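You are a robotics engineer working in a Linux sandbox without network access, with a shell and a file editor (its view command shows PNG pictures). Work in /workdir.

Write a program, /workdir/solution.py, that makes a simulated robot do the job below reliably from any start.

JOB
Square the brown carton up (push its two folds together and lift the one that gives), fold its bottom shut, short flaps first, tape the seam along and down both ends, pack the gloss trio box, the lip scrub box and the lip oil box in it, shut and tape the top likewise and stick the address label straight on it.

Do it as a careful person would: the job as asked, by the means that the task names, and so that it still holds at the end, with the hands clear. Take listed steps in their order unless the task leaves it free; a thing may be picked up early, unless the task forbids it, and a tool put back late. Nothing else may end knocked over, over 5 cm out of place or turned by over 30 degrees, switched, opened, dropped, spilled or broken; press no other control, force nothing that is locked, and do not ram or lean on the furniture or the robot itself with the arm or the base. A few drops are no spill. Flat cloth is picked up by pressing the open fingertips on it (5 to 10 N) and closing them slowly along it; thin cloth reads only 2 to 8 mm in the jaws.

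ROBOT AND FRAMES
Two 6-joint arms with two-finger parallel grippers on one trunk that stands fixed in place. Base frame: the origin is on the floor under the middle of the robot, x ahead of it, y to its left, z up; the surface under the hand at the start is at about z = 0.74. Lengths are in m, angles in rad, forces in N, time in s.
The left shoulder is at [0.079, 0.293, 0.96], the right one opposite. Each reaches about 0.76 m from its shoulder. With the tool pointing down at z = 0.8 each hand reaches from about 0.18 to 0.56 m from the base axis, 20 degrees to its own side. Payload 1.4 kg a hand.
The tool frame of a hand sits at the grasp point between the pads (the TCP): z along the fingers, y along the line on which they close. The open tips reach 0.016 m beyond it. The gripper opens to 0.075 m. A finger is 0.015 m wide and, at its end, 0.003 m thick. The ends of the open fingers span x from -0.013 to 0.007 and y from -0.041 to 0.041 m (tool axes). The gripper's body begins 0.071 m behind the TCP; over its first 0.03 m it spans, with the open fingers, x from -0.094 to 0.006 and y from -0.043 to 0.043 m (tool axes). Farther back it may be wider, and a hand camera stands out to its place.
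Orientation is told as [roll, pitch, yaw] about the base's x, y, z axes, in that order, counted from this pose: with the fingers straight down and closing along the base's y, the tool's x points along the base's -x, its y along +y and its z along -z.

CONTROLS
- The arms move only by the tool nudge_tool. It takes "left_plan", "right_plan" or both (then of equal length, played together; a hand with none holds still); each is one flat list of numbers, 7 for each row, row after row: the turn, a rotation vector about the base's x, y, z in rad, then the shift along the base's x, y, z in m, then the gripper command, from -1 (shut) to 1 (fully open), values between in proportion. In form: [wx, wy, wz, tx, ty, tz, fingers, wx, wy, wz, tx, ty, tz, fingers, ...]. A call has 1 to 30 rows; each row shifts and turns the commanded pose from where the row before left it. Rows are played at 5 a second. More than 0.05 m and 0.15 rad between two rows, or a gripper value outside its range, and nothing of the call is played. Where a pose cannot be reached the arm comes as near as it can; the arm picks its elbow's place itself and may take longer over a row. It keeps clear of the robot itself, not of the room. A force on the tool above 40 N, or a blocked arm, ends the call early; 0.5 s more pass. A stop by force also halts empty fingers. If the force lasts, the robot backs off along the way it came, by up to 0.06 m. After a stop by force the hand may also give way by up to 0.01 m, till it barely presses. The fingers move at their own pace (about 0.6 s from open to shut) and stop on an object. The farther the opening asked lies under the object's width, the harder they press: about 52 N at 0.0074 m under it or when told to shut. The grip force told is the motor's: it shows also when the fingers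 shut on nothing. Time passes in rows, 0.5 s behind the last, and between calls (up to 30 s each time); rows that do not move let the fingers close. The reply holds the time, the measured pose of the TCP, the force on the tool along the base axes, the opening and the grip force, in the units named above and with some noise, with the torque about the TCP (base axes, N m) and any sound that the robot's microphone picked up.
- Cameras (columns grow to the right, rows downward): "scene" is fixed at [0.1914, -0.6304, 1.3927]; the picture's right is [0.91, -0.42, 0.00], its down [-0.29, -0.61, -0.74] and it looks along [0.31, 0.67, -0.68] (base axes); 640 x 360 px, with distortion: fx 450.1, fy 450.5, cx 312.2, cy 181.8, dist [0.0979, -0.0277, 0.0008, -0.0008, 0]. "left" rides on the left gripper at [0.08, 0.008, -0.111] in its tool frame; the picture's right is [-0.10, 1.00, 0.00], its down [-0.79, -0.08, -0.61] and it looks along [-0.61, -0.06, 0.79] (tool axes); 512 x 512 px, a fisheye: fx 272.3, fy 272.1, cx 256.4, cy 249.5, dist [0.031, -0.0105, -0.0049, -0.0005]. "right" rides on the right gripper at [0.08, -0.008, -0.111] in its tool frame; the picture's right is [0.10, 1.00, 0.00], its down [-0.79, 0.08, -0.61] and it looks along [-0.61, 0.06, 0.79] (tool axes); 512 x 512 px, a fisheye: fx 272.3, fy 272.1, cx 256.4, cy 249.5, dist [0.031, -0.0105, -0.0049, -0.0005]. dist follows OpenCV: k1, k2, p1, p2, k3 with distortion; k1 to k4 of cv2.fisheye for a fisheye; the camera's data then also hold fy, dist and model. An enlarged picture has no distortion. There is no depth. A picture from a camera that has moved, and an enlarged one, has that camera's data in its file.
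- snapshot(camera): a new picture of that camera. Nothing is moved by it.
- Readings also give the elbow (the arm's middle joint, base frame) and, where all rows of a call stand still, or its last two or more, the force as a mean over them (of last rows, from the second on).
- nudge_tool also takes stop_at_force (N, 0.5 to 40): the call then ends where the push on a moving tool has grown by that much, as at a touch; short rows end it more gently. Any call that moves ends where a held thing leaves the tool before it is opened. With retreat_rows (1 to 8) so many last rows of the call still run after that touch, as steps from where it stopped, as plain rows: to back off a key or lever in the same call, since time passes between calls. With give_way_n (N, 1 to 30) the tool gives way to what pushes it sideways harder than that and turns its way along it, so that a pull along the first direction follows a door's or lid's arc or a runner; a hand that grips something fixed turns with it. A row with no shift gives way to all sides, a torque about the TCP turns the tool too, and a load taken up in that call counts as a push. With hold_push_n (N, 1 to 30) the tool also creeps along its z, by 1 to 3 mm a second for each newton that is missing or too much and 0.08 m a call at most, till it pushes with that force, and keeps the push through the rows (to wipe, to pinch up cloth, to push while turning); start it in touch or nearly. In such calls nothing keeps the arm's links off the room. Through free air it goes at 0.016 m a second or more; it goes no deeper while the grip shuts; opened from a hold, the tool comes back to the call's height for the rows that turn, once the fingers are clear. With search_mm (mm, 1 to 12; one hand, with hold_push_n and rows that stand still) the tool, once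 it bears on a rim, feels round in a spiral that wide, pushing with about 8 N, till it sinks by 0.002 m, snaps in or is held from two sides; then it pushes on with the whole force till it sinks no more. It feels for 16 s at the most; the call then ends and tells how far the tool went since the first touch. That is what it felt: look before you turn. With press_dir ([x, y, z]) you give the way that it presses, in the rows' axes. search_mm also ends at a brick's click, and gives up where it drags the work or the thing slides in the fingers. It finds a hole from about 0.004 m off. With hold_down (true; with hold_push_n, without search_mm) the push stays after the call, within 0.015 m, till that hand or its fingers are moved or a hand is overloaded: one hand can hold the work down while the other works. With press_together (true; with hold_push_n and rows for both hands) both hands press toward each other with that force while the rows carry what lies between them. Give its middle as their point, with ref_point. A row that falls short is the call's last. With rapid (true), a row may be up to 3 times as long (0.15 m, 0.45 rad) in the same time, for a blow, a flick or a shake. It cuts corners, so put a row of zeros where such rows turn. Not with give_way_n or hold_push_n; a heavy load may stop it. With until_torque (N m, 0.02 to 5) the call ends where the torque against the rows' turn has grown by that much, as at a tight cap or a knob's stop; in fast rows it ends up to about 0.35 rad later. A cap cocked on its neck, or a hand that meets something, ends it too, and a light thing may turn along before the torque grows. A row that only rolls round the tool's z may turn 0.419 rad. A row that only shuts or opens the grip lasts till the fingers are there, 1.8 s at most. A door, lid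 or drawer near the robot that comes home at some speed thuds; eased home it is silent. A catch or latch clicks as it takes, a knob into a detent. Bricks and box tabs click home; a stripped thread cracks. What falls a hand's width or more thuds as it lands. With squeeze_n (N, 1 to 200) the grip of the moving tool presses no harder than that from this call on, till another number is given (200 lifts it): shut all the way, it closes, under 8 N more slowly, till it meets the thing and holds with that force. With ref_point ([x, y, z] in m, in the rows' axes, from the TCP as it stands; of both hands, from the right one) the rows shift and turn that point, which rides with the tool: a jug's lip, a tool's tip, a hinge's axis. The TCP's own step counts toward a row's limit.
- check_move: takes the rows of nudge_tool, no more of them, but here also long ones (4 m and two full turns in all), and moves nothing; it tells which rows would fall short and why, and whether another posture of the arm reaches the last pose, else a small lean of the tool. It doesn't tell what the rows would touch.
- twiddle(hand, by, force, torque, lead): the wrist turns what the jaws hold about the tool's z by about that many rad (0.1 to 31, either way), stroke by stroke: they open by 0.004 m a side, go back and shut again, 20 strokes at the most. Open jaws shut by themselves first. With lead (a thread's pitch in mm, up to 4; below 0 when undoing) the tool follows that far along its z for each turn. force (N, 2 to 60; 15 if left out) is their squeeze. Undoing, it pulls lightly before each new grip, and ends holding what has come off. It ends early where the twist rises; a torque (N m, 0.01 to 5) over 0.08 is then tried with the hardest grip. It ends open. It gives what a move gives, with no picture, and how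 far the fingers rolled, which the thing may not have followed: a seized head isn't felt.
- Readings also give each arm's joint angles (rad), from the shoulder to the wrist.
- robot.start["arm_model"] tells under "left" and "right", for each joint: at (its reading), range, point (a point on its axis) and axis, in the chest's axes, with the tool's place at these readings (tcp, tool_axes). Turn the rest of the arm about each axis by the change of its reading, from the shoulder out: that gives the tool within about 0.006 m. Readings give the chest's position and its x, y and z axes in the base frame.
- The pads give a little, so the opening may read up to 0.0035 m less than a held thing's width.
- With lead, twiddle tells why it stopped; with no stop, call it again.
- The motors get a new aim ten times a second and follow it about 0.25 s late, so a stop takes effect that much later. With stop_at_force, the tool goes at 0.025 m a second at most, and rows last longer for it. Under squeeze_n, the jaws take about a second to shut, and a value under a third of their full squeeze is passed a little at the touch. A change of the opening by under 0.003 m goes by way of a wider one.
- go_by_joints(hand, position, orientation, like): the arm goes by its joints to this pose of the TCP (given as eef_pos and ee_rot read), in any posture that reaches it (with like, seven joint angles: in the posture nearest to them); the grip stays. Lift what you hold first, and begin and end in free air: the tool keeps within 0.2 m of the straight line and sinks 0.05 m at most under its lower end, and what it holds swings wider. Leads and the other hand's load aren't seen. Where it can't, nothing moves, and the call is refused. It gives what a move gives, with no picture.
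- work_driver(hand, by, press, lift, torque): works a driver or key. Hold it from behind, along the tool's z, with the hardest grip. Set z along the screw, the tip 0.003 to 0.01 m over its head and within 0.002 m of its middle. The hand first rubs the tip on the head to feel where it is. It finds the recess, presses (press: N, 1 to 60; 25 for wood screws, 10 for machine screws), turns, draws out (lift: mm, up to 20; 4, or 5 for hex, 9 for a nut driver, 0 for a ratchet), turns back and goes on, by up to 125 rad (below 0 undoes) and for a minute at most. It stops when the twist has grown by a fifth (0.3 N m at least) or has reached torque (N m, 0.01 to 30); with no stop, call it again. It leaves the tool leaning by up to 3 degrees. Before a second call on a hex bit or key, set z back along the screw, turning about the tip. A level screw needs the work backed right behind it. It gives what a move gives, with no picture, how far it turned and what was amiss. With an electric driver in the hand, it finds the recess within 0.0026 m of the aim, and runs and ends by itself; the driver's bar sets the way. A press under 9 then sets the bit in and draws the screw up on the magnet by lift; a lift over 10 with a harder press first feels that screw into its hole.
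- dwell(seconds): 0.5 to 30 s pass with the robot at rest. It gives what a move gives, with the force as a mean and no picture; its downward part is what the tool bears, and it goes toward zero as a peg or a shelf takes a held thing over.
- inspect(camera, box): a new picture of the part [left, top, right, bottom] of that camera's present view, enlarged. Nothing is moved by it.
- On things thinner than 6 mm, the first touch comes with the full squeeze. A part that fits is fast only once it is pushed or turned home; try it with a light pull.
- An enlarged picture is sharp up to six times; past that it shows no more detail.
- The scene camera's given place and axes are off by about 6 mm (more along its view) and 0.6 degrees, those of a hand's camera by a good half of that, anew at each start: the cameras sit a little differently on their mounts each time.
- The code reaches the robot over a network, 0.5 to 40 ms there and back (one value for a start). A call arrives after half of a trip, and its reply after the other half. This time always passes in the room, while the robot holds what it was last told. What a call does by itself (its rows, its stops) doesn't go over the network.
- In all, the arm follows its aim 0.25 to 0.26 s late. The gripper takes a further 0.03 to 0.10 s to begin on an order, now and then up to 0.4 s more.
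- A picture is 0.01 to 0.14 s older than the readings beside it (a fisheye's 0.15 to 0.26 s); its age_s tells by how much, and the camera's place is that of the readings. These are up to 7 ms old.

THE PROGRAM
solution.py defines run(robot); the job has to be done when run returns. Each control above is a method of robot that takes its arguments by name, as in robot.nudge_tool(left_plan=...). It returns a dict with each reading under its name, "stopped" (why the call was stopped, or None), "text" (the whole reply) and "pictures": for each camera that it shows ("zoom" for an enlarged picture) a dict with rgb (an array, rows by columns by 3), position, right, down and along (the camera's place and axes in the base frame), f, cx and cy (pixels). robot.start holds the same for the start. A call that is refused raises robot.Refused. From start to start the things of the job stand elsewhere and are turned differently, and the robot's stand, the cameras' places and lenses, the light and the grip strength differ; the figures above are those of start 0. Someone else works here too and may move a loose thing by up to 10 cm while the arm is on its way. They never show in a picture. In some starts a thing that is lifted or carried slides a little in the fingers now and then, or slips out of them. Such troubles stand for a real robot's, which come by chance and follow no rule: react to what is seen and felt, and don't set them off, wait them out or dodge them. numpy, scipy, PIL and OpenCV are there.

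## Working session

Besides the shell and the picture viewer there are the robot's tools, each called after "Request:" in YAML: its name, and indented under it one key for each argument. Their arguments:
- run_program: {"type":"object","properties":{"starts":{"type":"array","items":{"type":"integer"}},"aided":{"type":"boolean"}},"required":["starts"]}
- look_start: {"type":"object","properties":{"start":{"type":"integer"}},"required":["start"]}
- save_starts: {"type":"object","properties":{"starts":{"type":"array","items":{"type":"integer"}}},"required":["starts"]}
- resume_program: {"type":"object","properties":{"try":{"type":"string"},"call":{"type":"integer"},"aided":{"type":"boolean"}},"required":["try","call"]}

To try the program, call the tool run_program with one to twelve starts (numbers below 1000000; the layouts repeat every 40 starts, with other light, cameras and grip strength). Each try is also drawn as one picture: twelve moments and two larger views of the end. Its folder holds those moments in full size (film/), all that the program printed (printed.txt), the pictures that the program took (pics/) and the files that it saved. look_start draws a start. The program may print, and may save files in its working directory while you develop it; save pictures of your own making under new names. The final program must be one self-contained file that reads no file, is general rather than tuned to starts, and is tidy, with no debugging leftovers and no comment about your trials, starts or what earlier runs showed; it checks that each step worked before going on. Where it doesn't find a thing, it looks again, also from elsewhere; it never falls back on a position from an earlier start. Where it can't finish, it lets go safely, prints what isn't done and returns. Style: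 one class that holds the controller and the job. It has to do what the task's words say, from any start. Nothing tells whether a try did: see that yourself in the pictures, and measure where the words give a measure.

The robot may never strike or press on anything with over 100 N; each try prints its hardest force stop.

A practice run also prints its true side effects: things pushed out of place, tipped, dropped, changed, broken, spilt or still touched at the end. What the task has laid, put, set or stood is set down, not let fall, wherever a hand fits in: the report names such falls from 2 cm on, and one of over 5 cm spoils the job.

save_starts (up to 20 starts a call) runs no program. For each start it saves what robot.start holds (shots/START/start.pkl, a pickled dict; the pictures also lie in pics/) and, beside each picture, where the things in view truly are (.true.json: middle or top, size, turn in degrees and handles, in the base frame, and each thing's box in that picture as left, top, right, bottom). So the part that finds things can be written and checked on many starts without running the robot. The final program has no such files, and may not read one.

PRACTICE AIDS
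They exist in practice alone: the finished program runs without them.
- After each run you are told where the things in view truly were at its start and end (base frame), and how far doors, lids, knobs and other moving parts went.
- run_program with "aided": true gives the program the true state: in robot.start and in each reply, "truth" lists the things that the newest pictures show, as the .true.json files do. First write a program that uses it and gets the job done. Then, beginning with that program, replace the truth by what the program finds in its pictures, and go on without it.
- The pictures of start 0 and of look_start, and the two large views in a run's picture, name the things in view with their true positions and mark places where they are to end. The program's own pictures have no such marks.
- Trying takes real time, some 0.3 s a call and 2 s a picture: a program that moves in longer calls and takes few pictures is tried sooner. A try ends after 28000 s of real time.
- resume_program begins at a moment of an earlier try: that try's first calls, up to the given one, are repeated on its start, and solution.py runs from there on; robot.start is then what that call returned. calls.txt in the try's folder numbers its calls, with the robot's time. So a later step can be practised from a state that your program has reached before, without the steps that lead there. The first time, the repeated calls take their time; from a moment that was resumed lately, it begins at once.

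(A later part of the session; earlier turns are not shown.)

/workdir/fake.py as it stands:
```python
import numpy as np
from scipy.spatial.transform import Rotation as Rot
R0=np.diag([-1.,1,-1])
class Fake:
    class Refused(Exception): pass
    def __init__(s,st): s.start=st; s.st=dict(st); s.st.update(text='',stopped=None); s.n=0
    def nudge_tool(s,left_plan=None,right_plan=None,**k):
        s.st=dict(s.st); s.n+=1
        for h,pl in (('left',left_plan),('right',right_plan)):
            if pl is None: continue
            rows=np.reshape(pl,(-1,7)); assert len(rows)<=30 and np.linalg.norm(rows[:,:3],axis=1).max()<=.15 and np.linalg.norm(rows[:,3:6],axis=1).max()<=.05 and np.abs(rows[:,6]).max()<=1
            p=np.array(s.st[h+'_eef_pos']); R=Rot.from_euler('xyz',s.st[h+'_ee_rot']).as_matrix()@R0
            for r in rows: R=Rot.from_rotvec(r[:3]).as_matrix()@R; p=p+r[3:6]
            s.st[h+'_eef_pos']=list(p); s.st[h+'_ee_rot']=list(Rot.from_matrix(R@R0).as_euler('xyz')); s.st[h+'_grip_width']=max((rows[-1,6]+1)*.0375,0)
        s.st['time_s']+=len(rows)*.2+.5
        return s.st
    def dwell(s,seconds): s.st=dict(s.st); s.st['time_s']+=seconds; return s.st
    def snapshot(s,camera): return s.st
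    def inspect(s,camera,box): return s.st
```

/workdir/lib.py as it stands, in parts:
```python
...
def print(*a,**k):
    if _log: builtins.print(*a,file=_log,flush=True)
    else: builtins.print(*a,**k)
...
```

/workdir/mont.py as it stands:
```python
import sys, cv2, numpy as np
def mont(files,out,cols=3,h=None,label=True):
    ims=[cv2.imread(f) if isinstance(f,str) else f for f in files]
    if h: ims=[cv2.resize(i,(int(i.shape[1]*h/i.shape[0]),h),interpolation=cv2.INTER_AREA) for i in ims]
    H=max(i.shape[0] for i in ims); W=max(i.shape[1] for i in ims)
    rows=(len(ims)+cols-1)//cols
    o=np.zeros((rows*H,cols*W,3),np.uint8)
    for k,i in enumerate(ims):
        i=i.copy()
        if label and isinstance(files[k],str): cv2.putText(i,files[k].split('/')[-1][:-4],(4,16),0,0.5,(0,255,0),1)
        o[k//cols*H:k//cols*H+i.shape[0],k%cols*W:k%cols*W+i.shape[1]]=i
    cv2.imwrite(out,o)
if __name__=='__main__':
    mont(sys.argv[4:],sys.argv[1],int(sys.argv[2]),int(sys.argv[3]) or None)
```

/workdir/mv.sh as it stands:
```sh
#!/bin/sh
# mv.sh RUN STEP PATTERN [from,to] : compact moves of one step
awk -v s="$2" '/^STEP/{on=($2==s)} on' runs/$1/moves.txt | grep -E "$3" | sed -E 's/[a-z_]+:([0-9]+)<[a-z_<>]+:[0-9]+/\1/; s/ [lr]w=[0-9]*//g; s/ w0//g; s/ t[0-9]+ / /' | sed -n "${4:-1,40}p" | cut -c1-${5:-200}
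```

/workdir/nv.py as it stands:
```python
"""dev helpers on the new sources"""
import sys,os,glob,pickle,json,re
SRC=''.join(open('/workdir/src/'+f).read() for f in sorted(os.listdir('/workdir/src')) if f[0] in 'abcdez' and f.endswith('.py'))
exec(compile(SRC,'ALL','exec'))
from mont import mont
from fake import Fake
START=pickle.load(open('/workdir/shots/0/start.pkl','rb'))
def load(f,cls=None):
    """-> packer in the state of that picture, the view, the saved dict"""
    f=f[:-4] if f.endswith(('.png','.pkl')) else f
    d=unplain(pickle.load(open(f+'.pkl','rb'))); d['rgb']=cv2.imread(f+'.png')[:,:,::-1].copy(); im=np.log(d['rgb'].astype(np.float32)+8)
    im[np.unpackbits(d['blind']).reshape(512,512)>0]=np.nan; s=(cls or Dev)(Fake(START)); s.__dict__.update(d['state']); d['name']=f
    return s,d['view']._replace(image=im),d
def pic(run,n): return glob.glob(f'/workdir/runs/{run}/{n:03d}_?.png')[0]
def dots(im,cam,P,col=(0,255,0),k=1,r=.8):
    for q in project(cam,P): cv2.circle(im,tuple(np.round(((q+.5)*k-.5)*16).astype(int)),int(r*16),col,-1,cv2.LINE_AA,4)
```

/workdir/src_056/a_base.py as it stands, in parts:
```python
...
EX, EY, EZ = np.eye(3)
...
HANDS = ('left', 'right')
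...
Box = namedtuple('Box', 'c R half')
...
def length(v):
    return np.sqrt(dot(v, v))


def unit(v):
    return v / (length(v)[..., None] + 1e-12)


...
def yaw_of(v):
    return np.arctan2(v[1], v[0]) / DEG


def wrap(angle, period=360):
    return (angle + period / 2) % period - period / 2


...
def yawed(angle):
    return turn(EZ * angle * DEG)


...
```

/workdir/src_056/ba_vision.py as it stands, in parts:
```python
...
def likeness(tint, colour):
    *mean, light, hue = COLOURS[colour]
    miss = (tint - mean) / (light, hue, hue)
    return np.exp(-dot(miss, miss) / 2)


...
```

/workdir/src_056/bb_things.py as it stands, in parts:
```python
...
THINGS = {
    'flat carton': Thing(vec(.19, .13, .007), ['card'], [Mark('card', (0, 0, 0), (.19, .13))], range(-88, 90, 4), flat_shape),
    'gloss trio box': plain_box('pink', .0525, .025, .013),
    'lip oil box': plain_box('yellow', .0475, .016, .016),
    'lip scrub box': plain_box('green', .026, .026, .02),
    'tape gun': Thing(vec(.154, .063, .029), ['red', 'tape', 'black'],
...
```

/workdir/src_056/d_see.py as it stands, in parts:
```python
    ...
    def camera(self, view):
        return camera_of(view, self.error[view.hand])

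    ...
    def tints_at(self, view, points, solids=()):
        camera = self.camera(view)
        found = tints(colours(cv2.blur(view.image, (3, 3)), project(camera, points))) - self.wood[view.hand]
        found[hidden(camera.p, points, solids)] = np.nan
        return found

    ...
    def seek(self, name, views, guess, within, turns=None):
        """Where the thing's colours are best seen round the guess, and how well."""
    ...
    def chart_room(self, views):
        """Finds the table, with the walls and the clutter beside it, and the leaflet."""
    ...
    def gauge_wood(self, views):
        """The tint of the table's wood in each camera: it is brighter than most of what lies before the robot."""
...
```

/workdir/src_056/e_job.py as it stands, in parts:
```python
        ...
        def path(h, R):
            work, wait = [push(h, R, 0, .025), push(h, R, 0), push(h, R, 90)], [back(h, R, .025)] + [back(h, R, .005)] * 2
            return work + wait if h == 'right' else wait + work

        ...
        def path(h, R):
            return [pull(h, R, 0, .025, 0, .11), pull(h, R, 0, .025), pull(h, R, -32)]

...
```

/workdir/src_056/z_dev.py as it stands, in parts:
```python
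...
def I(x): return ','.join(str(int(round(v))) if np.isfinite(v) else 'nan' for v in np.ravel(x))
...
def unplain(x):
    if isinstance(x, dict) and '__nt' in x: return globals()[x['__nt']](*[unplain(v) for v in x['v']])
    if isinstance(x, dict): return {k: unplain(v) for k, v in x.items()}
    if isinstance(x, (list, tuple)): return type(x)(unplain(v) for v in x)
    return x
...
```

View /workdir/v/m.png

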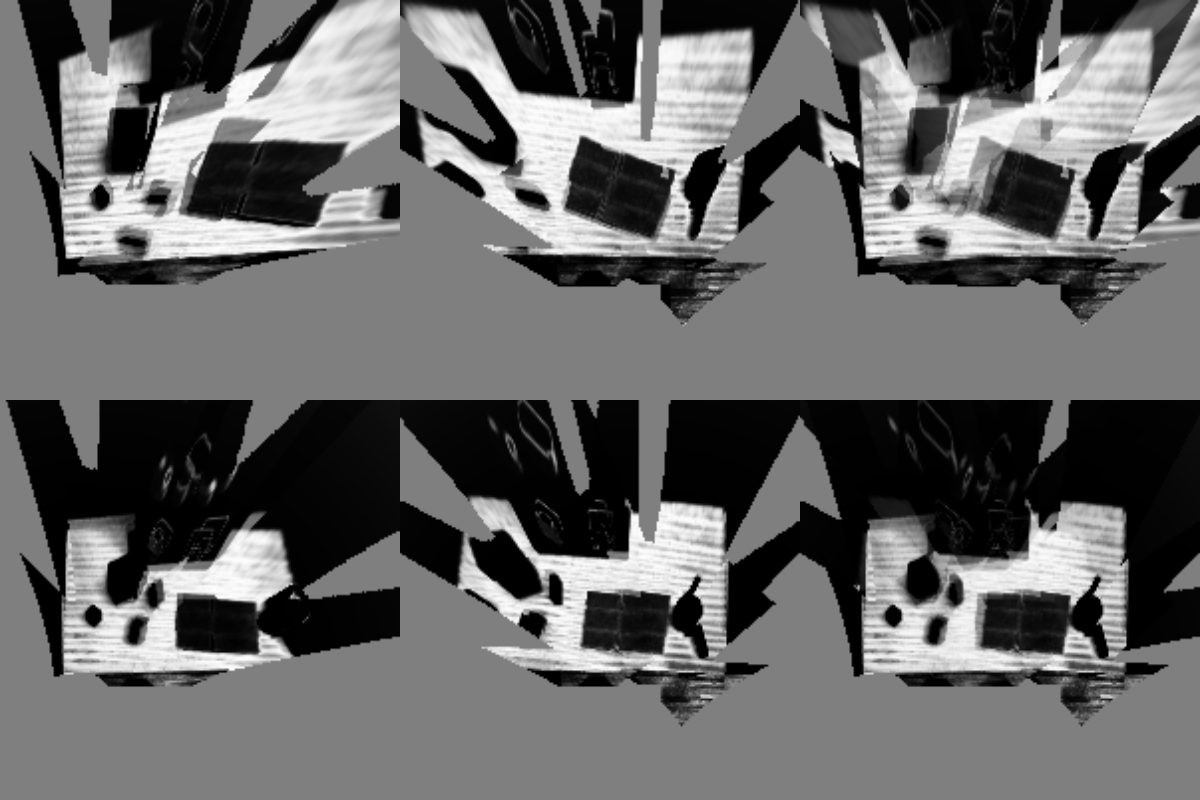

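```bash
cd /workdir; cat > t42.py <<'EOF'
from nv import *
import multiprocessing as mp, warnings; warnings.simplefilter('ignore')
class P(Packer):
    prior=1e-4
    def chart(self, views, colour, points):
        total, weights = 0, self.prior
        for view in views:
            like = likeness(self.tints_at(view, points, [self.room['trunk']]), colour) - .5
            weight = np.isfinite(like) * unit(self.camera(view).p - points)[..., 2] ** 4
            total, weights = total + np.nan_to_num(like) * weight, weights + weight
        return (total / weights).astype(np.float32)
def job(run):
    try:
        L=[load(pic(run,n),P) for n in range(1,9)]
        if 'overview' not in L[7][2]['where']: return None
    except Exception as e: return None
    s=L[-1][0]; views=[x[1] for x in L]; s.wood={h:np.zeros(3) for h in HANDS}; s.gauge_wood(views)
    try: T=unplain(pickle.load(open(f'runs/{run}/step1.pkl','rb')))['state']; tt=T['table_top']; lf=T['room']['leaflet']; fl=T['room']['flat carton']
    except Exception: tt=None
    out=[]; room=dict(s.room)
    for prior in (1e-4,.03,.1,.3):
        s.room=dict(room); s.prior=prior; s.chart_room(views); s.prior=1e-4
        g=Box(s.table_top.c+EZ*.007,s.table_top.R@yawed(-90),THINGS['flat carton'].half); f,sc=s.seek('flat carton',views,g,.7)
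        if tt is None: print(run,prior,I(s.table_top.c*1e3),I(yaw_of(s.table_top.R[:,0])),I(s.room['leaflet'].c*1e3),I(f.c*1e3),I(yaw_of(f.R[:,0]))); continue
        out.append([*(s.table_top.c-tt.c)[:2]*1e3,wrap(yaw_of(s.table_top.R[:,0])-yaw_of(tt.R[:,0])),*(s.room['leaflet'].c-lf.c)[:2]*1e3,length(f.c-fl.c)*1e3,wrap(yaw_of(f.R[:,0])-yaw_of(fl.R[:,0]))])
    return (run,np.array(out)) if out else None
if __name__=='__main__':
    runs=[os.path.basename(d) for d in sorted(glob.glob('runs/05[2-6]_start*'))]
    r=[x for x in mp.Pool(2).map(job,runs) if x]; A=np.array([x[1] for x in r]); print(len(r))
    for k in range(4): print(k,'mean',I(A[:,k].mean(0)),'rms',I(np.sqrt((A[:,k]**2).mean(0))),'max',I(np.abs(A[:,k]).max(0)))
    for run,a in r:
        if np.abs(a[:,2]).max()>7 or np.abs(a[:,6]).max()>15: print(run,*[I(x) for x in a],sep=' | ')
EOF
OMP_NUM_THREADS=1 timeout 560 python3 t42.py
```

```text
053_start97 0.0001 692,37,740 0 911,-90,861 572,-192,747 -22
053_start97 0.03 692,-159,740 0 936,-204,861 572,-192,747 -22
053_start97 0.1 692,-159,740 0 809,-18,861 572,-192,747 -22
053_start97 0.3 701,-150,740 2 805,-17,861 511,-243,747 -108
056_start185 0.0001 746,-372,740 46 1034,-116,861 571,-334,747 -16
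056_start185 0.03 666,-141,740 2 1022,-87,861 568,-332,747 -16
056_start185 0.1 657,-141,740 0 908,-60,861 570,-332,747 -14
056_start185 0.3 657,-141,740 0 821,35,861 570,-332,747 -14
40
0 mean -6,-3,-1,-19,-29,25,2 rms 27,19,3,49,60,36,24 max 89,53,6,95,199,108,91
1 mean -14,-3,-1,-25,-15,25,2 rms 28,18,3,48,60,36,24 max 89,45,6,107,179,108,91
2 mean -18,-2,-2,-58,6,25,2 rms 35,19,3,76,83,36,24 max 116,45,6,153,215,112,92
3 mean -32,-2,0,-102,41,25,2 rms 67,20,5,126,98,36,24 max 178,45,20,370,227,112,92
052_start42 | 0,18,-6,-31,-9,7,-1 | 0,9,-6,-31,-10,8,-1 | 0,9,-6,-35,-10,8,-1 | -178,0,20,-362,86,4,-3
053_start82 | 0,9,-4,-23,9,2,1 | -9,9,-4,-24,9,2,1 | -9,9,-4,-24,9,2,1 | -178,9,20,-370,83,2,1
055_start137 | 27,27,4,21,-35,97,77 | 18,18,2,17,-33,100,79 | 18,18,2,-110,157,100,79 | 27,27,4,-110,162,97,77
055_start138 | -9,-27,2,72,-199,108,-90 | -9,-27,2,16,-179,108,-90 | -9,-27,0,63,-215,112,-92 | -9,-27,0,-58,91,112,-92
056_start171 | 27,0,2,19,35,107,91 | 0,0,-2,-1,97,107,91 | 0,0,-2,-5,109,107,91 | 0,0,-2,-5,108,107,91
```

```bash
cd /workdir; ./mv.sh 056_start171 3 "roll" 1,12 230 | sed -E 's/ off[0-9\/]+//g'; echo; ./mv.sh 056_start176 3 "roll" 1,8 230 | sed -E 's/ off[0-9\/]+//g'; echo;  ./mv.sh 056_start174 3 "roll" 1,8 230 | sed -E 's/ off[0-9\/]+//g'; grep -h "roll:" runs/056_*/log.txt | grep -v TROUBLE | sed 's/.*true//; s/flaps.*guess/guess/; s/| fit.*//' | awk 'NR<=40' | cut -c1-90
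```

```text
185 947 l:401,166,838 lag4,-1,5 F1,1,3 w20 q-3,24,154,-49,149,92 bw=89
187 947 r:371,-171,840 lag2,-2,4 F2,1,4 w20 q-3,33,158,-66,42,90 bw=89
190 1577 l:405,140,825 lag-3,0,-3 F0,3,3 w20 q-9,31,154,-64,143,86 r:378,-150,826 lag-3,2,-2 F-1,-2,4 w20 q1,41,156,-76,45,94 bw=89
191 744 r:373,-148,821 lag2,0,3 F0,-1,1 w20 q2,42,157,-78,46,95 bw=89
192 744 l:403,140,822 lag0,0,1 F0,0,0 w20 q-9,31,154,-63,143,86 bw=89
193 1580 l:400,120,825 lag2,6,-3 F0,5,4 w20 q-13,32,154,-66,141,83 r:377,-132,824 lag0,-1,0 F-2,-5,4 w20 q6,43,156,-80,49,98 bw=91
194 1580 l:388,108,913 lag0,12,-10 F1,-1,2 w20 q-11,32,91,62,152,71 r:388,-135,905 lag1,-5,0 F-1,0,2 w20 q3,33,104,63,39,93 bw=113
195 1580 l:390,153,904 lag-2,2,-2 F-6,-2,0 w20 q-6,33,91,69,148,80 r:392,-174,900 lag-4,-1,3 F-5,2,1 w20 q-4,36,101,68,42,85 bw=113

160 947 l:449,186,843 lag2,2,1 F1,2,4 w20 q7,39,137,-51,146,-78 bw=94
162 947 r:404,-147,842 lag3,1,3 F0,-1,4 w21 q1,35,151,-64,49,97 bw=94
164 1577 l:448,166,824 lag0,-2,0 F1,2,3 w20 q4,44,137,-60,143,-81 r:411,-122,824 lag0,0,0 F-2,-2,2 w21 q6,42,148,-71,52,100 bw=94
165 1580 l:445,151,824 lag1,-1,0 F2,6,3 w20 q1,45,138,-64,141,-84 r:413,-106,825 lag0,-2,0 F-1,-5,4 w21 q9,43,147,-72,55,102 bw=93
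166 1580 l:429,108,918 lag0,11,-11 F0,1,2 w20 q-6,34,95,58,137,-97 r:425,-130,907 lag4,-10,-3 F0,0,2 w21 q2,44,86,72,38,91 bw=125 ftf=3
167 1580 l:430,154,908 lag-2,0,-3 F-5,-2,0 w20 q0,35,94,63,134,-90 r:429,-174,905 lag0,-1,-2 F-6,2,1 w21 q-5,45,83,78,42,84 bw=111
213 947 l:294,245,845 lag2,2,0 F0,0,2 w20 q29,12,158,4,144,-67 bw=91
214 947 r:373,-82,840 lag3,0,3 F1,0,3 w21 q10,35,142,-47,38,85 bw=91

158 947 l:390,102,841 lag5,1,1 F1,2,4 w21 q-10,36,150,-63,133,-96 bw=97
160 947 r:384,-237,843 lag0,0,-2 F3,-1,-4 w21 q-19,36,148,-53,26,72 bw=97
163 1577 l:396,78,822 lag-2,0,0 F-2,2,4 w21 q-14,44,146,-72,130,-100 r:379,-211,817 lag6,-1,4 F0,-3,4 w21 q-14,45,150,-69,30,79 bw=97
164 744 r:389,-213,821 lag-4,1,0 F-1,-2,2 w21 q-14,45,148,-70,30,79 bw=97
165 744 r:383,-211,820 lag2,0,1 F0,-2,0 w21 q-14,45,149,-69,30,79 bw=97
166 1580 l:394,61,823 lag0,2,-1 F-1,5,4 w21 q-17,45,146,-73,128,-101 r:382,-196,820 lag4,-1,1 F1,-6,2 w21 q-11,46,150,-73,32,82 bw=96
167 1580 l:394,118,903 lag-4,2,1 F0,3,2 w21 q-5,41,95,74,143,-96 r:393,-137,909 lag-4,-3,-4 F1,-5,3 w21 q1,38,97,69,39,92 bw=91
168 1580 l:394,153,902 lag-5,2,1 F-6,-2,1 w21 q1,43,94,79,140,-89 r:393,-174,902 lag-4,-1,1 F-5,3,1 w21 q-4,40,95,74,43,85 bw=91
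 386,-11,871 u0,-100,0 skew 1 guess off 4,1,-1 0,0,0 
 374,-5,854 u1,4,-100 skew 2 guess off 16,-5,3 -2,1,3 
 383,-11,793 u98,-19,0 skew -2 guess off 7,1,0 0,0,1 
 428,-14,871 u-2,-100,0 skew -1 guess off 2,4,-1 0,0,1 
 430,-12,854 u1,4,-100 skew 2 guess off 0,2,5 -2,1,1 
 420,-10,793 u94,-33,0 skew -2 guess off 10,0,0 0,0,3 
 389,-12,871 u-3,-100,0 skew -2 guess off 1,2,-1 0,0,2 
 393,-13,853 u1,4,-100 skew 2 guess off -3,3,3 -2,1,2 
 387,-8,793 u96,-28,0 skew -2 guess off 3,-2,1 0,0,0 
 372,-68,871 u-4,-100,0 skew -0 guess off 8,-2,-1 0,0,2 
 376,-67,854 u1,4,-100 skew 2 guess off 4,-3,2 -2,1,1 
 370,-67,793 u96,-28,0 skew -2 guess off 10,-3,4 0,0,0 
 389,-10,871 u6,-100,0 skew 4 guess off 1,0,-1 0,0,-3 
 390,-7,854 u1,4,-100 skew 2 guess off 0,-3,3 -2,1,-1 
 389,-8,793 u97,-26,0 skew -2 guess off 1,-2,4 0,0,-1 
 415,-14,871 u37,-93,0 skew 23 guess off -25,4,-1 0,0,-22 
 390,-7,871 u1,-100,0 skew 1 guess off 0,-3,-1 0,0,-1 
 388,-5,853 u1,4,-100 skew 2 guess off 2,-5,4 -2,1,-1 
 384,-7,793 u95,-30,0 skew -2 guess off 6,-3,1 0,0,2 
 413,12,818 u47,-88,0 skew -22 guess off 17,-22,52 22,-88,-22 
 398,-10,871 u2,-100,0 skew 1 guess off 2,0,-1 0,0,-1 
 395,-9,854 u1,4,-100 skew 2 guess off 5,-1,3 -2,1,0 
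 397,-12,793 u95,-30,0 skew -2 guess off 3,2,1 0,0,2 
 337,-53,871 u9,-100,0 skew 6 guess off 33,3,-1 0,0,-5 
 297,-27,854 u1,4,-100 skew 2 guess off 73,-23,2 -2,0,-7 
 358,-46,793 u97,-26,0 skew -2 guess off 12,-4,1 0,0,-1 
 381,-11,871 u-15,-99,0 skew 2 guess off 9,1,-1 0,0,-1 
 381,-8,854 u1,4,-100 skew 2 guess off 9,-2,2 -2,1,0 
 381,-11,793 u98,-18,0 skew -2 guess off 9,1,4 0,0,0 
```

```bash
cd /workdir; ./mv.sh 056_start171 6 "lay_tape|roll_on|tape:|hold_" 1,75 200 | grep -v roller | grep -v "look\|pick\|locate" | sed -E 's/ [a-z]bf=[-0-9]+//g; s/ bw=[0-9]+//; s/ [a-z]tf=[-0-9]+//g; s/heard.*//' | sed -n '5,14p;24,36p'; echo; for d in runs/056_start*; do echo -n "${d##*start} "; grep "roll_on" $d/moves.txt | grep -o " r:[^ ]* lag[^ ]* F[^ ]* off[0-9/]*" | sed 's/.*off//' | awk -F/ '{if($1>a)a=$1; if($2>b)b=$2} NR==1{f=$0} END{printf "first %s max %d/%d ", f,a,b}'; grep "fold_long_flaps" $d/log.txt | grep -o " u[-0-9]*,[-0-9]*" | tr '\n' ' ';  grep " tape:" $d/log.txt | grep -o " u[-0-9]*,[-0-9]*" | tr '\n' ' '; echo; done
```

```text
457 951 l:390,19,1011 lag1,-1,-1 F0,1,2 off15/2 w75 q-40,11,91,38,90,0
458 1826 l:380,24,930 lag12,-6,10 F-2,2,21 off102/19 w48 q-41,13,106,25,91,1
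459 1849 r:552,-116,1067 lag-1,0,3 F7,1,-2 off62/11 w22 q14,9,106,-10,60,-26 l:380,24,930 lag12,-6,10 F-2,2,21 off102/19 w48 q-41,13,106,25,91,1
460 1849 r:540,-106,1071 lag0,-1,-1 F6,2,-3 off60/11 w22 q17,7,108,-10,62,-26 l:380,24,930 lag12,-6,10 F-1,2,21 off102/19 w48 q-41,13,106,25,91,1
461 1849 r:529,-97,1071 lag1,-2,-1 F6,1,-2 off59/11 w22 q18,6,110,-11,64,-25 l:380,24,930 lag12,-6,10 F-2,2,21 off102/19 w48 q-41,13,106,25,91,1
462 1849 r:521,-89,1070 lag0,-1,0 F12,-2,-3 off57/11 w22 q20,4,112,-11,66,-23 l:382,22,933 lag9,-4,7 F-6,5,22 off67/9 w48 q-41,13,106,24,91,1
463 1849 r:517,-87,1082 lag-1,1,-3 F6,-3,-8 off69/12 w22 q21,3,111,-9,68,-24 l:383,22,933 lag9,-4,7 F-6,5,22 off67/10 w48 q-41,13,106,24,91,1 
464 1849 r:515,-84,1088 lag1,-2,1 F6,-4,-9 off73/13 w22 q21,3,109,-7,66,-25 l:383,22,933 lag9,-4,7 F-5,6,22 off67/10 w48 q-41,13,106,24,91,1
465 1849 r:514,-85,1100 lag2,-1,0 F6,-4,-8 off70/12 w22 q21,2,107,-5,67,-25 l:383,22,933 lag9,-4,7 F-5,6,22 off67/10 w48 q-41,13,106,24,91,1
466 1849 r:516,-86,1117 lag0,0,-7 F2,-2,-6 off59/9 w22 q21,2,104,-2,67,-25 l:382,22,933 lag9,-4,7 F-5,5,21 off83/14 w48 q-41,13,106,24,91,1 
478 1835 l:354,48,957 lag4,-1,14 F3,-4,1 off13/1 w49 q-40,3,112,27,91,1
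479 951 l:499,13,933 lag11,-7,35 F-2,2,0 off21/2 q-20,68,20,76,133,-11
484 1841 l:507,8,929 lag3,-2,9 F7,-2,10 off35/7 q-21,62,32,65,132,-12
485 1849 r:422,0,1131 lag-1,-4,-6 F4,1,5 off29/5 w22 q41,-6,110,-1,86,-19 l:508,9,929 lag1,-3,9 F0,1,7 off33/6 q-21,63,31,66,132,-12 
486 1849 r:378,37,1124 lag0,-3,-6 F1,0,4 off33/5 w22 q54,-7,113,-5,100,-26 l:508,9,929 lag1,-3,9 F0,0,7 off33/6 q-21,63,31,66,132,-12 
487 1849 r:340,69,1113 lag0,-2,-6 F1,-1,3 off30/4 w22 q65,-4,115,-9,113,-32 l:508,9,929 lag1,-3,9 F0,0,5 off33/6 q-21,63,31,66,131,-12 
488 1849 r:327,76,1110 lag-18,19,-15 F3,-6,3 off43/8 w22 q71,-1,115,-15,127,-33 l:509,9,929 lag0,-3,9 F0,0,7 off32/6 q-21,63,31,66,131,-13
494 1849 r:326,77,1110 lag-43,40,-24 F4,-7,2 off26/4 w22 q71,0,115,-16,128,-33 l:509,10,929 lag0,-4,9 F-1,0,7 off32/6 q-20,63,32,65,131,-12
501 1849 r:326,77,1110 lag-28,27,-21 F5,-8,3 off40/10 w22 q71,0,115,-16,128,-33 l:510,10,929 lag0,-4,9 F0,0,7 off32/6 q-20,63,32,65,131,-13
503 1849 r:326,77,1110 lag-32,30,-21 F4,-8,3 off52/12 w22 q71,0,115,-16,128,-33 l:510,10,929 lag-1,-4,9 F0,0,7 off32/6 q-20,63,31,66,131,-13
505 1849 r:326,77,1110 lag-37,34,-21 F5,-8,2 off54/12 w22 q71,0,115,-16,128,-33 l:510,10,929 lag-1,-4,9 F0,-1,5 off32/6 q-20,63,31,66,131,-13
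507 1849 r:326,77,1110 lag-41,38,-21 F5,-8,4 off53/11 w22 q71,0,115,-16,128,-33 l:510,10,929 lag-1,-4,9 F0,0,6 off32/6 q-20,63,31,65,131,-13
509 1849 r:326,77,1110 lag-45,42,-21 F4,-8,3 off50/10 w22 q71,0,115,-16,128,-33 l:510,10,929 lag-1,-4,9 F0,0,6 off32/6 q-20,63,31,66,131,-12

162 first 53/11 max 67/13  u84,-54  u85,-53  u95,-32  u85,-53 
164 first 61/11 max 68/12  u84,-54  u86,-51  u93,-38  u86,-51 
167 first 51/11 max 61/13  u85,-53  u85,-53  u89,-45  u85,-53 
168 first 45/10 max 64/13  u84,-54  u84,-55  u89,-46  u85,-53 
170 first 53/11 max 66/13  u84,-54  u85,-52  u89,-46  u86,-51 
171 first 62/11 max 73/13  u76,-65 
174 first 49/11 max 64/13  u86,-51  u86,-51  u90,-43  u86,-51 
176 first  max 0/0 
181 first 49/10 max 65/13  u85,-52  u85,-53  u96,-29  u99,-17 
183 first 33/9 max 58/15  u85,-52  u86,-52  u90,-44  u87,-50 
184 first 50/11 max 65/14  u84,-54  u85,-53  u93,-37  u85,-53 
185 first  max 0/0 
```

```bash
cd /workdir; wc -l src/*.py; cat b.sh; cat ed.py
```

```text
   225 src/a_base.py
   241 src/ba_vision.py
   194 src/bb_things.py
   293 src/c_move.py
   337 src/d_see.py
   775 src/e_job.py
   170 src/z_dev.py
  2235 total
#!/bin/sh
# ./b.sh final | ./b.sh LAST [RUN STEP]
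cd /workdir
cat src/a_base.py src/ba_vision.py src/bb_things.py src/c_move.py src/d_see.py src/e_job.py > solution.py
[ "$1" = final ] && exit
cat src/z_dev.py >> solution.py
echo "LAST = ${1:-99}" >> solution.py
if [ -n "$2" ]; then echo "RESUME = ('$2', $3)" >> solution.py; grep "^STEP $3 " runs/$2/log.txt; else echo "RESUME = None" >> solution.py; fi
python3 -m py_compile solution.py
def sub(f, a, b, n=1):
    f='/workdir/src/'+{'a':'a_base','v':'ba_vision','t':'bb_things','m':'c_move','s':'d_see','j':'e_job','z':'z_dev'}[f]+'.py'
    s=open(f).read(); assert s.count(a)>=1, (f,a); assert n==0 or s.count(a)==1, ('many',f,a); open(f,'w').write(s.replace(a,b))
def cut(f, a, b, new):
    """replace from the start of a up to (not including) b"""
    f='/workdir/src/'+{'a':'a_base','v':'ba_vision','t':'bb_things','m':'c_move','s':'d_see','j':'e_job','z':'z_dev'}[f]+'.py'
    s=open(f).read(); assert s.count(a)==1,(a,s.count(a)); i=s.index(a); k=s.index(b,i+1); open(f,'w').write(s[:i]+new+s[k:])
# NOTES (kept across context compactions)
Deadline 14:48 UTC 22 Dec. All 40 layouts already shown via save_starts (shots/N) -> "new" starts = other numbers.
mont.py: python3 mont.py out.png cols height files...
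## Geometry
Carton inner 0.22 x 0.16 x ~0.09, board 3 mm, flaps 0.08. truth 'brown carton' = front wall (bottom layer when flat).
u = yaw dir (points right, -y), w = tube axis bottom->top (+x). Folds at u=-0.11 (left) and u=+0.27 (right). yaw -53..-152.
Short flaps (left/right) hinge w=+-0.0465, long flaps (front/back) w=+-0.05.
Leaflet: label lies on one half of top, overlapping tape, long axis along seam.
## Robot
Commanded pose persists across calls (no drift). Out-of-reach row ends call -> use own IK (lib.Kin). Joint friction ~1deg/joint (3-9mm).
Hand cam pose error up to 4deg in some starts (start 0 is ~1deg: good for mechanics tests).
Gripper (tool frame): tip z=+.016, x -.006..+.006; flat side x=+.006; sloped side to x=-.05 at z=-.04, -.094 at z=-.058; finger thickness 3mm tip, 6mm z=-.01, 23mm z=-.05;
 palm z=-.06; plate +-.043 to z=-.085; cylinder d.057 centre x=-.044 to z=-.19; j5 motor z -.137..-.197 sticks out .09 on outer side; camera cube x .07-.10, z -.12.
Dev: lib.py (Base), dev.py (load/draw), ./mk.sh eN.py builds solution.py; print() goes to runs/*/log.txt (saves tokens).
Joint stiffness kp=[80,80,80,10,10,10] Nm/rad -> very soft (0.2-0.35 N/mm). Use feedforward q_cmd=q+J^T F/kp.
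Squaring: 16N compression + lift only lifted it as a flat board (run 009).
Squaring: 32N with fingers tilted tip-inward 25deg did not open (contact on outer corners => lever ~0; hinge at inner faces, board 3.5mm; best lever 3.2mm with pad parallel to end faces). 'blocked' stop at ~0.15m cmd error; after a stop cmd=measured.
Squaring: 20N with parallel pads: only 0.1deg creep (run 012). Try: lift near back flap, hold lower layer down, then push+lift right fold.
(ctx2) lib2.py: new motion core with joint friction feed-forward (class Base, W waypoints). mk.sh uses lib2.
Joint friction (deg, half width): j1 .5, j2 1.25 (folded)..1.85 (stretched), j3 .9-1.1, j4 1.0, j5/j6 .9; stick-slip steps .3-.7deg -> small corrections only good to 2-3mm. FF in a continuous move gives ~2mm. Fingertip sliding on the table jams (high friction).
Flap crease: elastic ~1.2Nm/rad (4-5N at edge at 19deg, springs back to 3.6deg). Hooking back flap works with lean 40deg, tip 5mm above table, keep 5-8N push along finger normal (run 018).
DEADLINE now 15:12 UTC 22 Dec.
SQUARING WORKS (run 019, e7.py): closed fingers, closing dir along u; left leaning out 25deg (undercut), right leaning in 8deg (overhang); 15N, lift right fold 60mm, then 25N -> opens to 25deg (limited by fold height).
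Walls spring back ~62deg (92->30, 117->52): must over-fold to ~152. Opens at 15-20N. Base.save()/states.pkl restores my controller state on resume_program; s.mem for own data.
```

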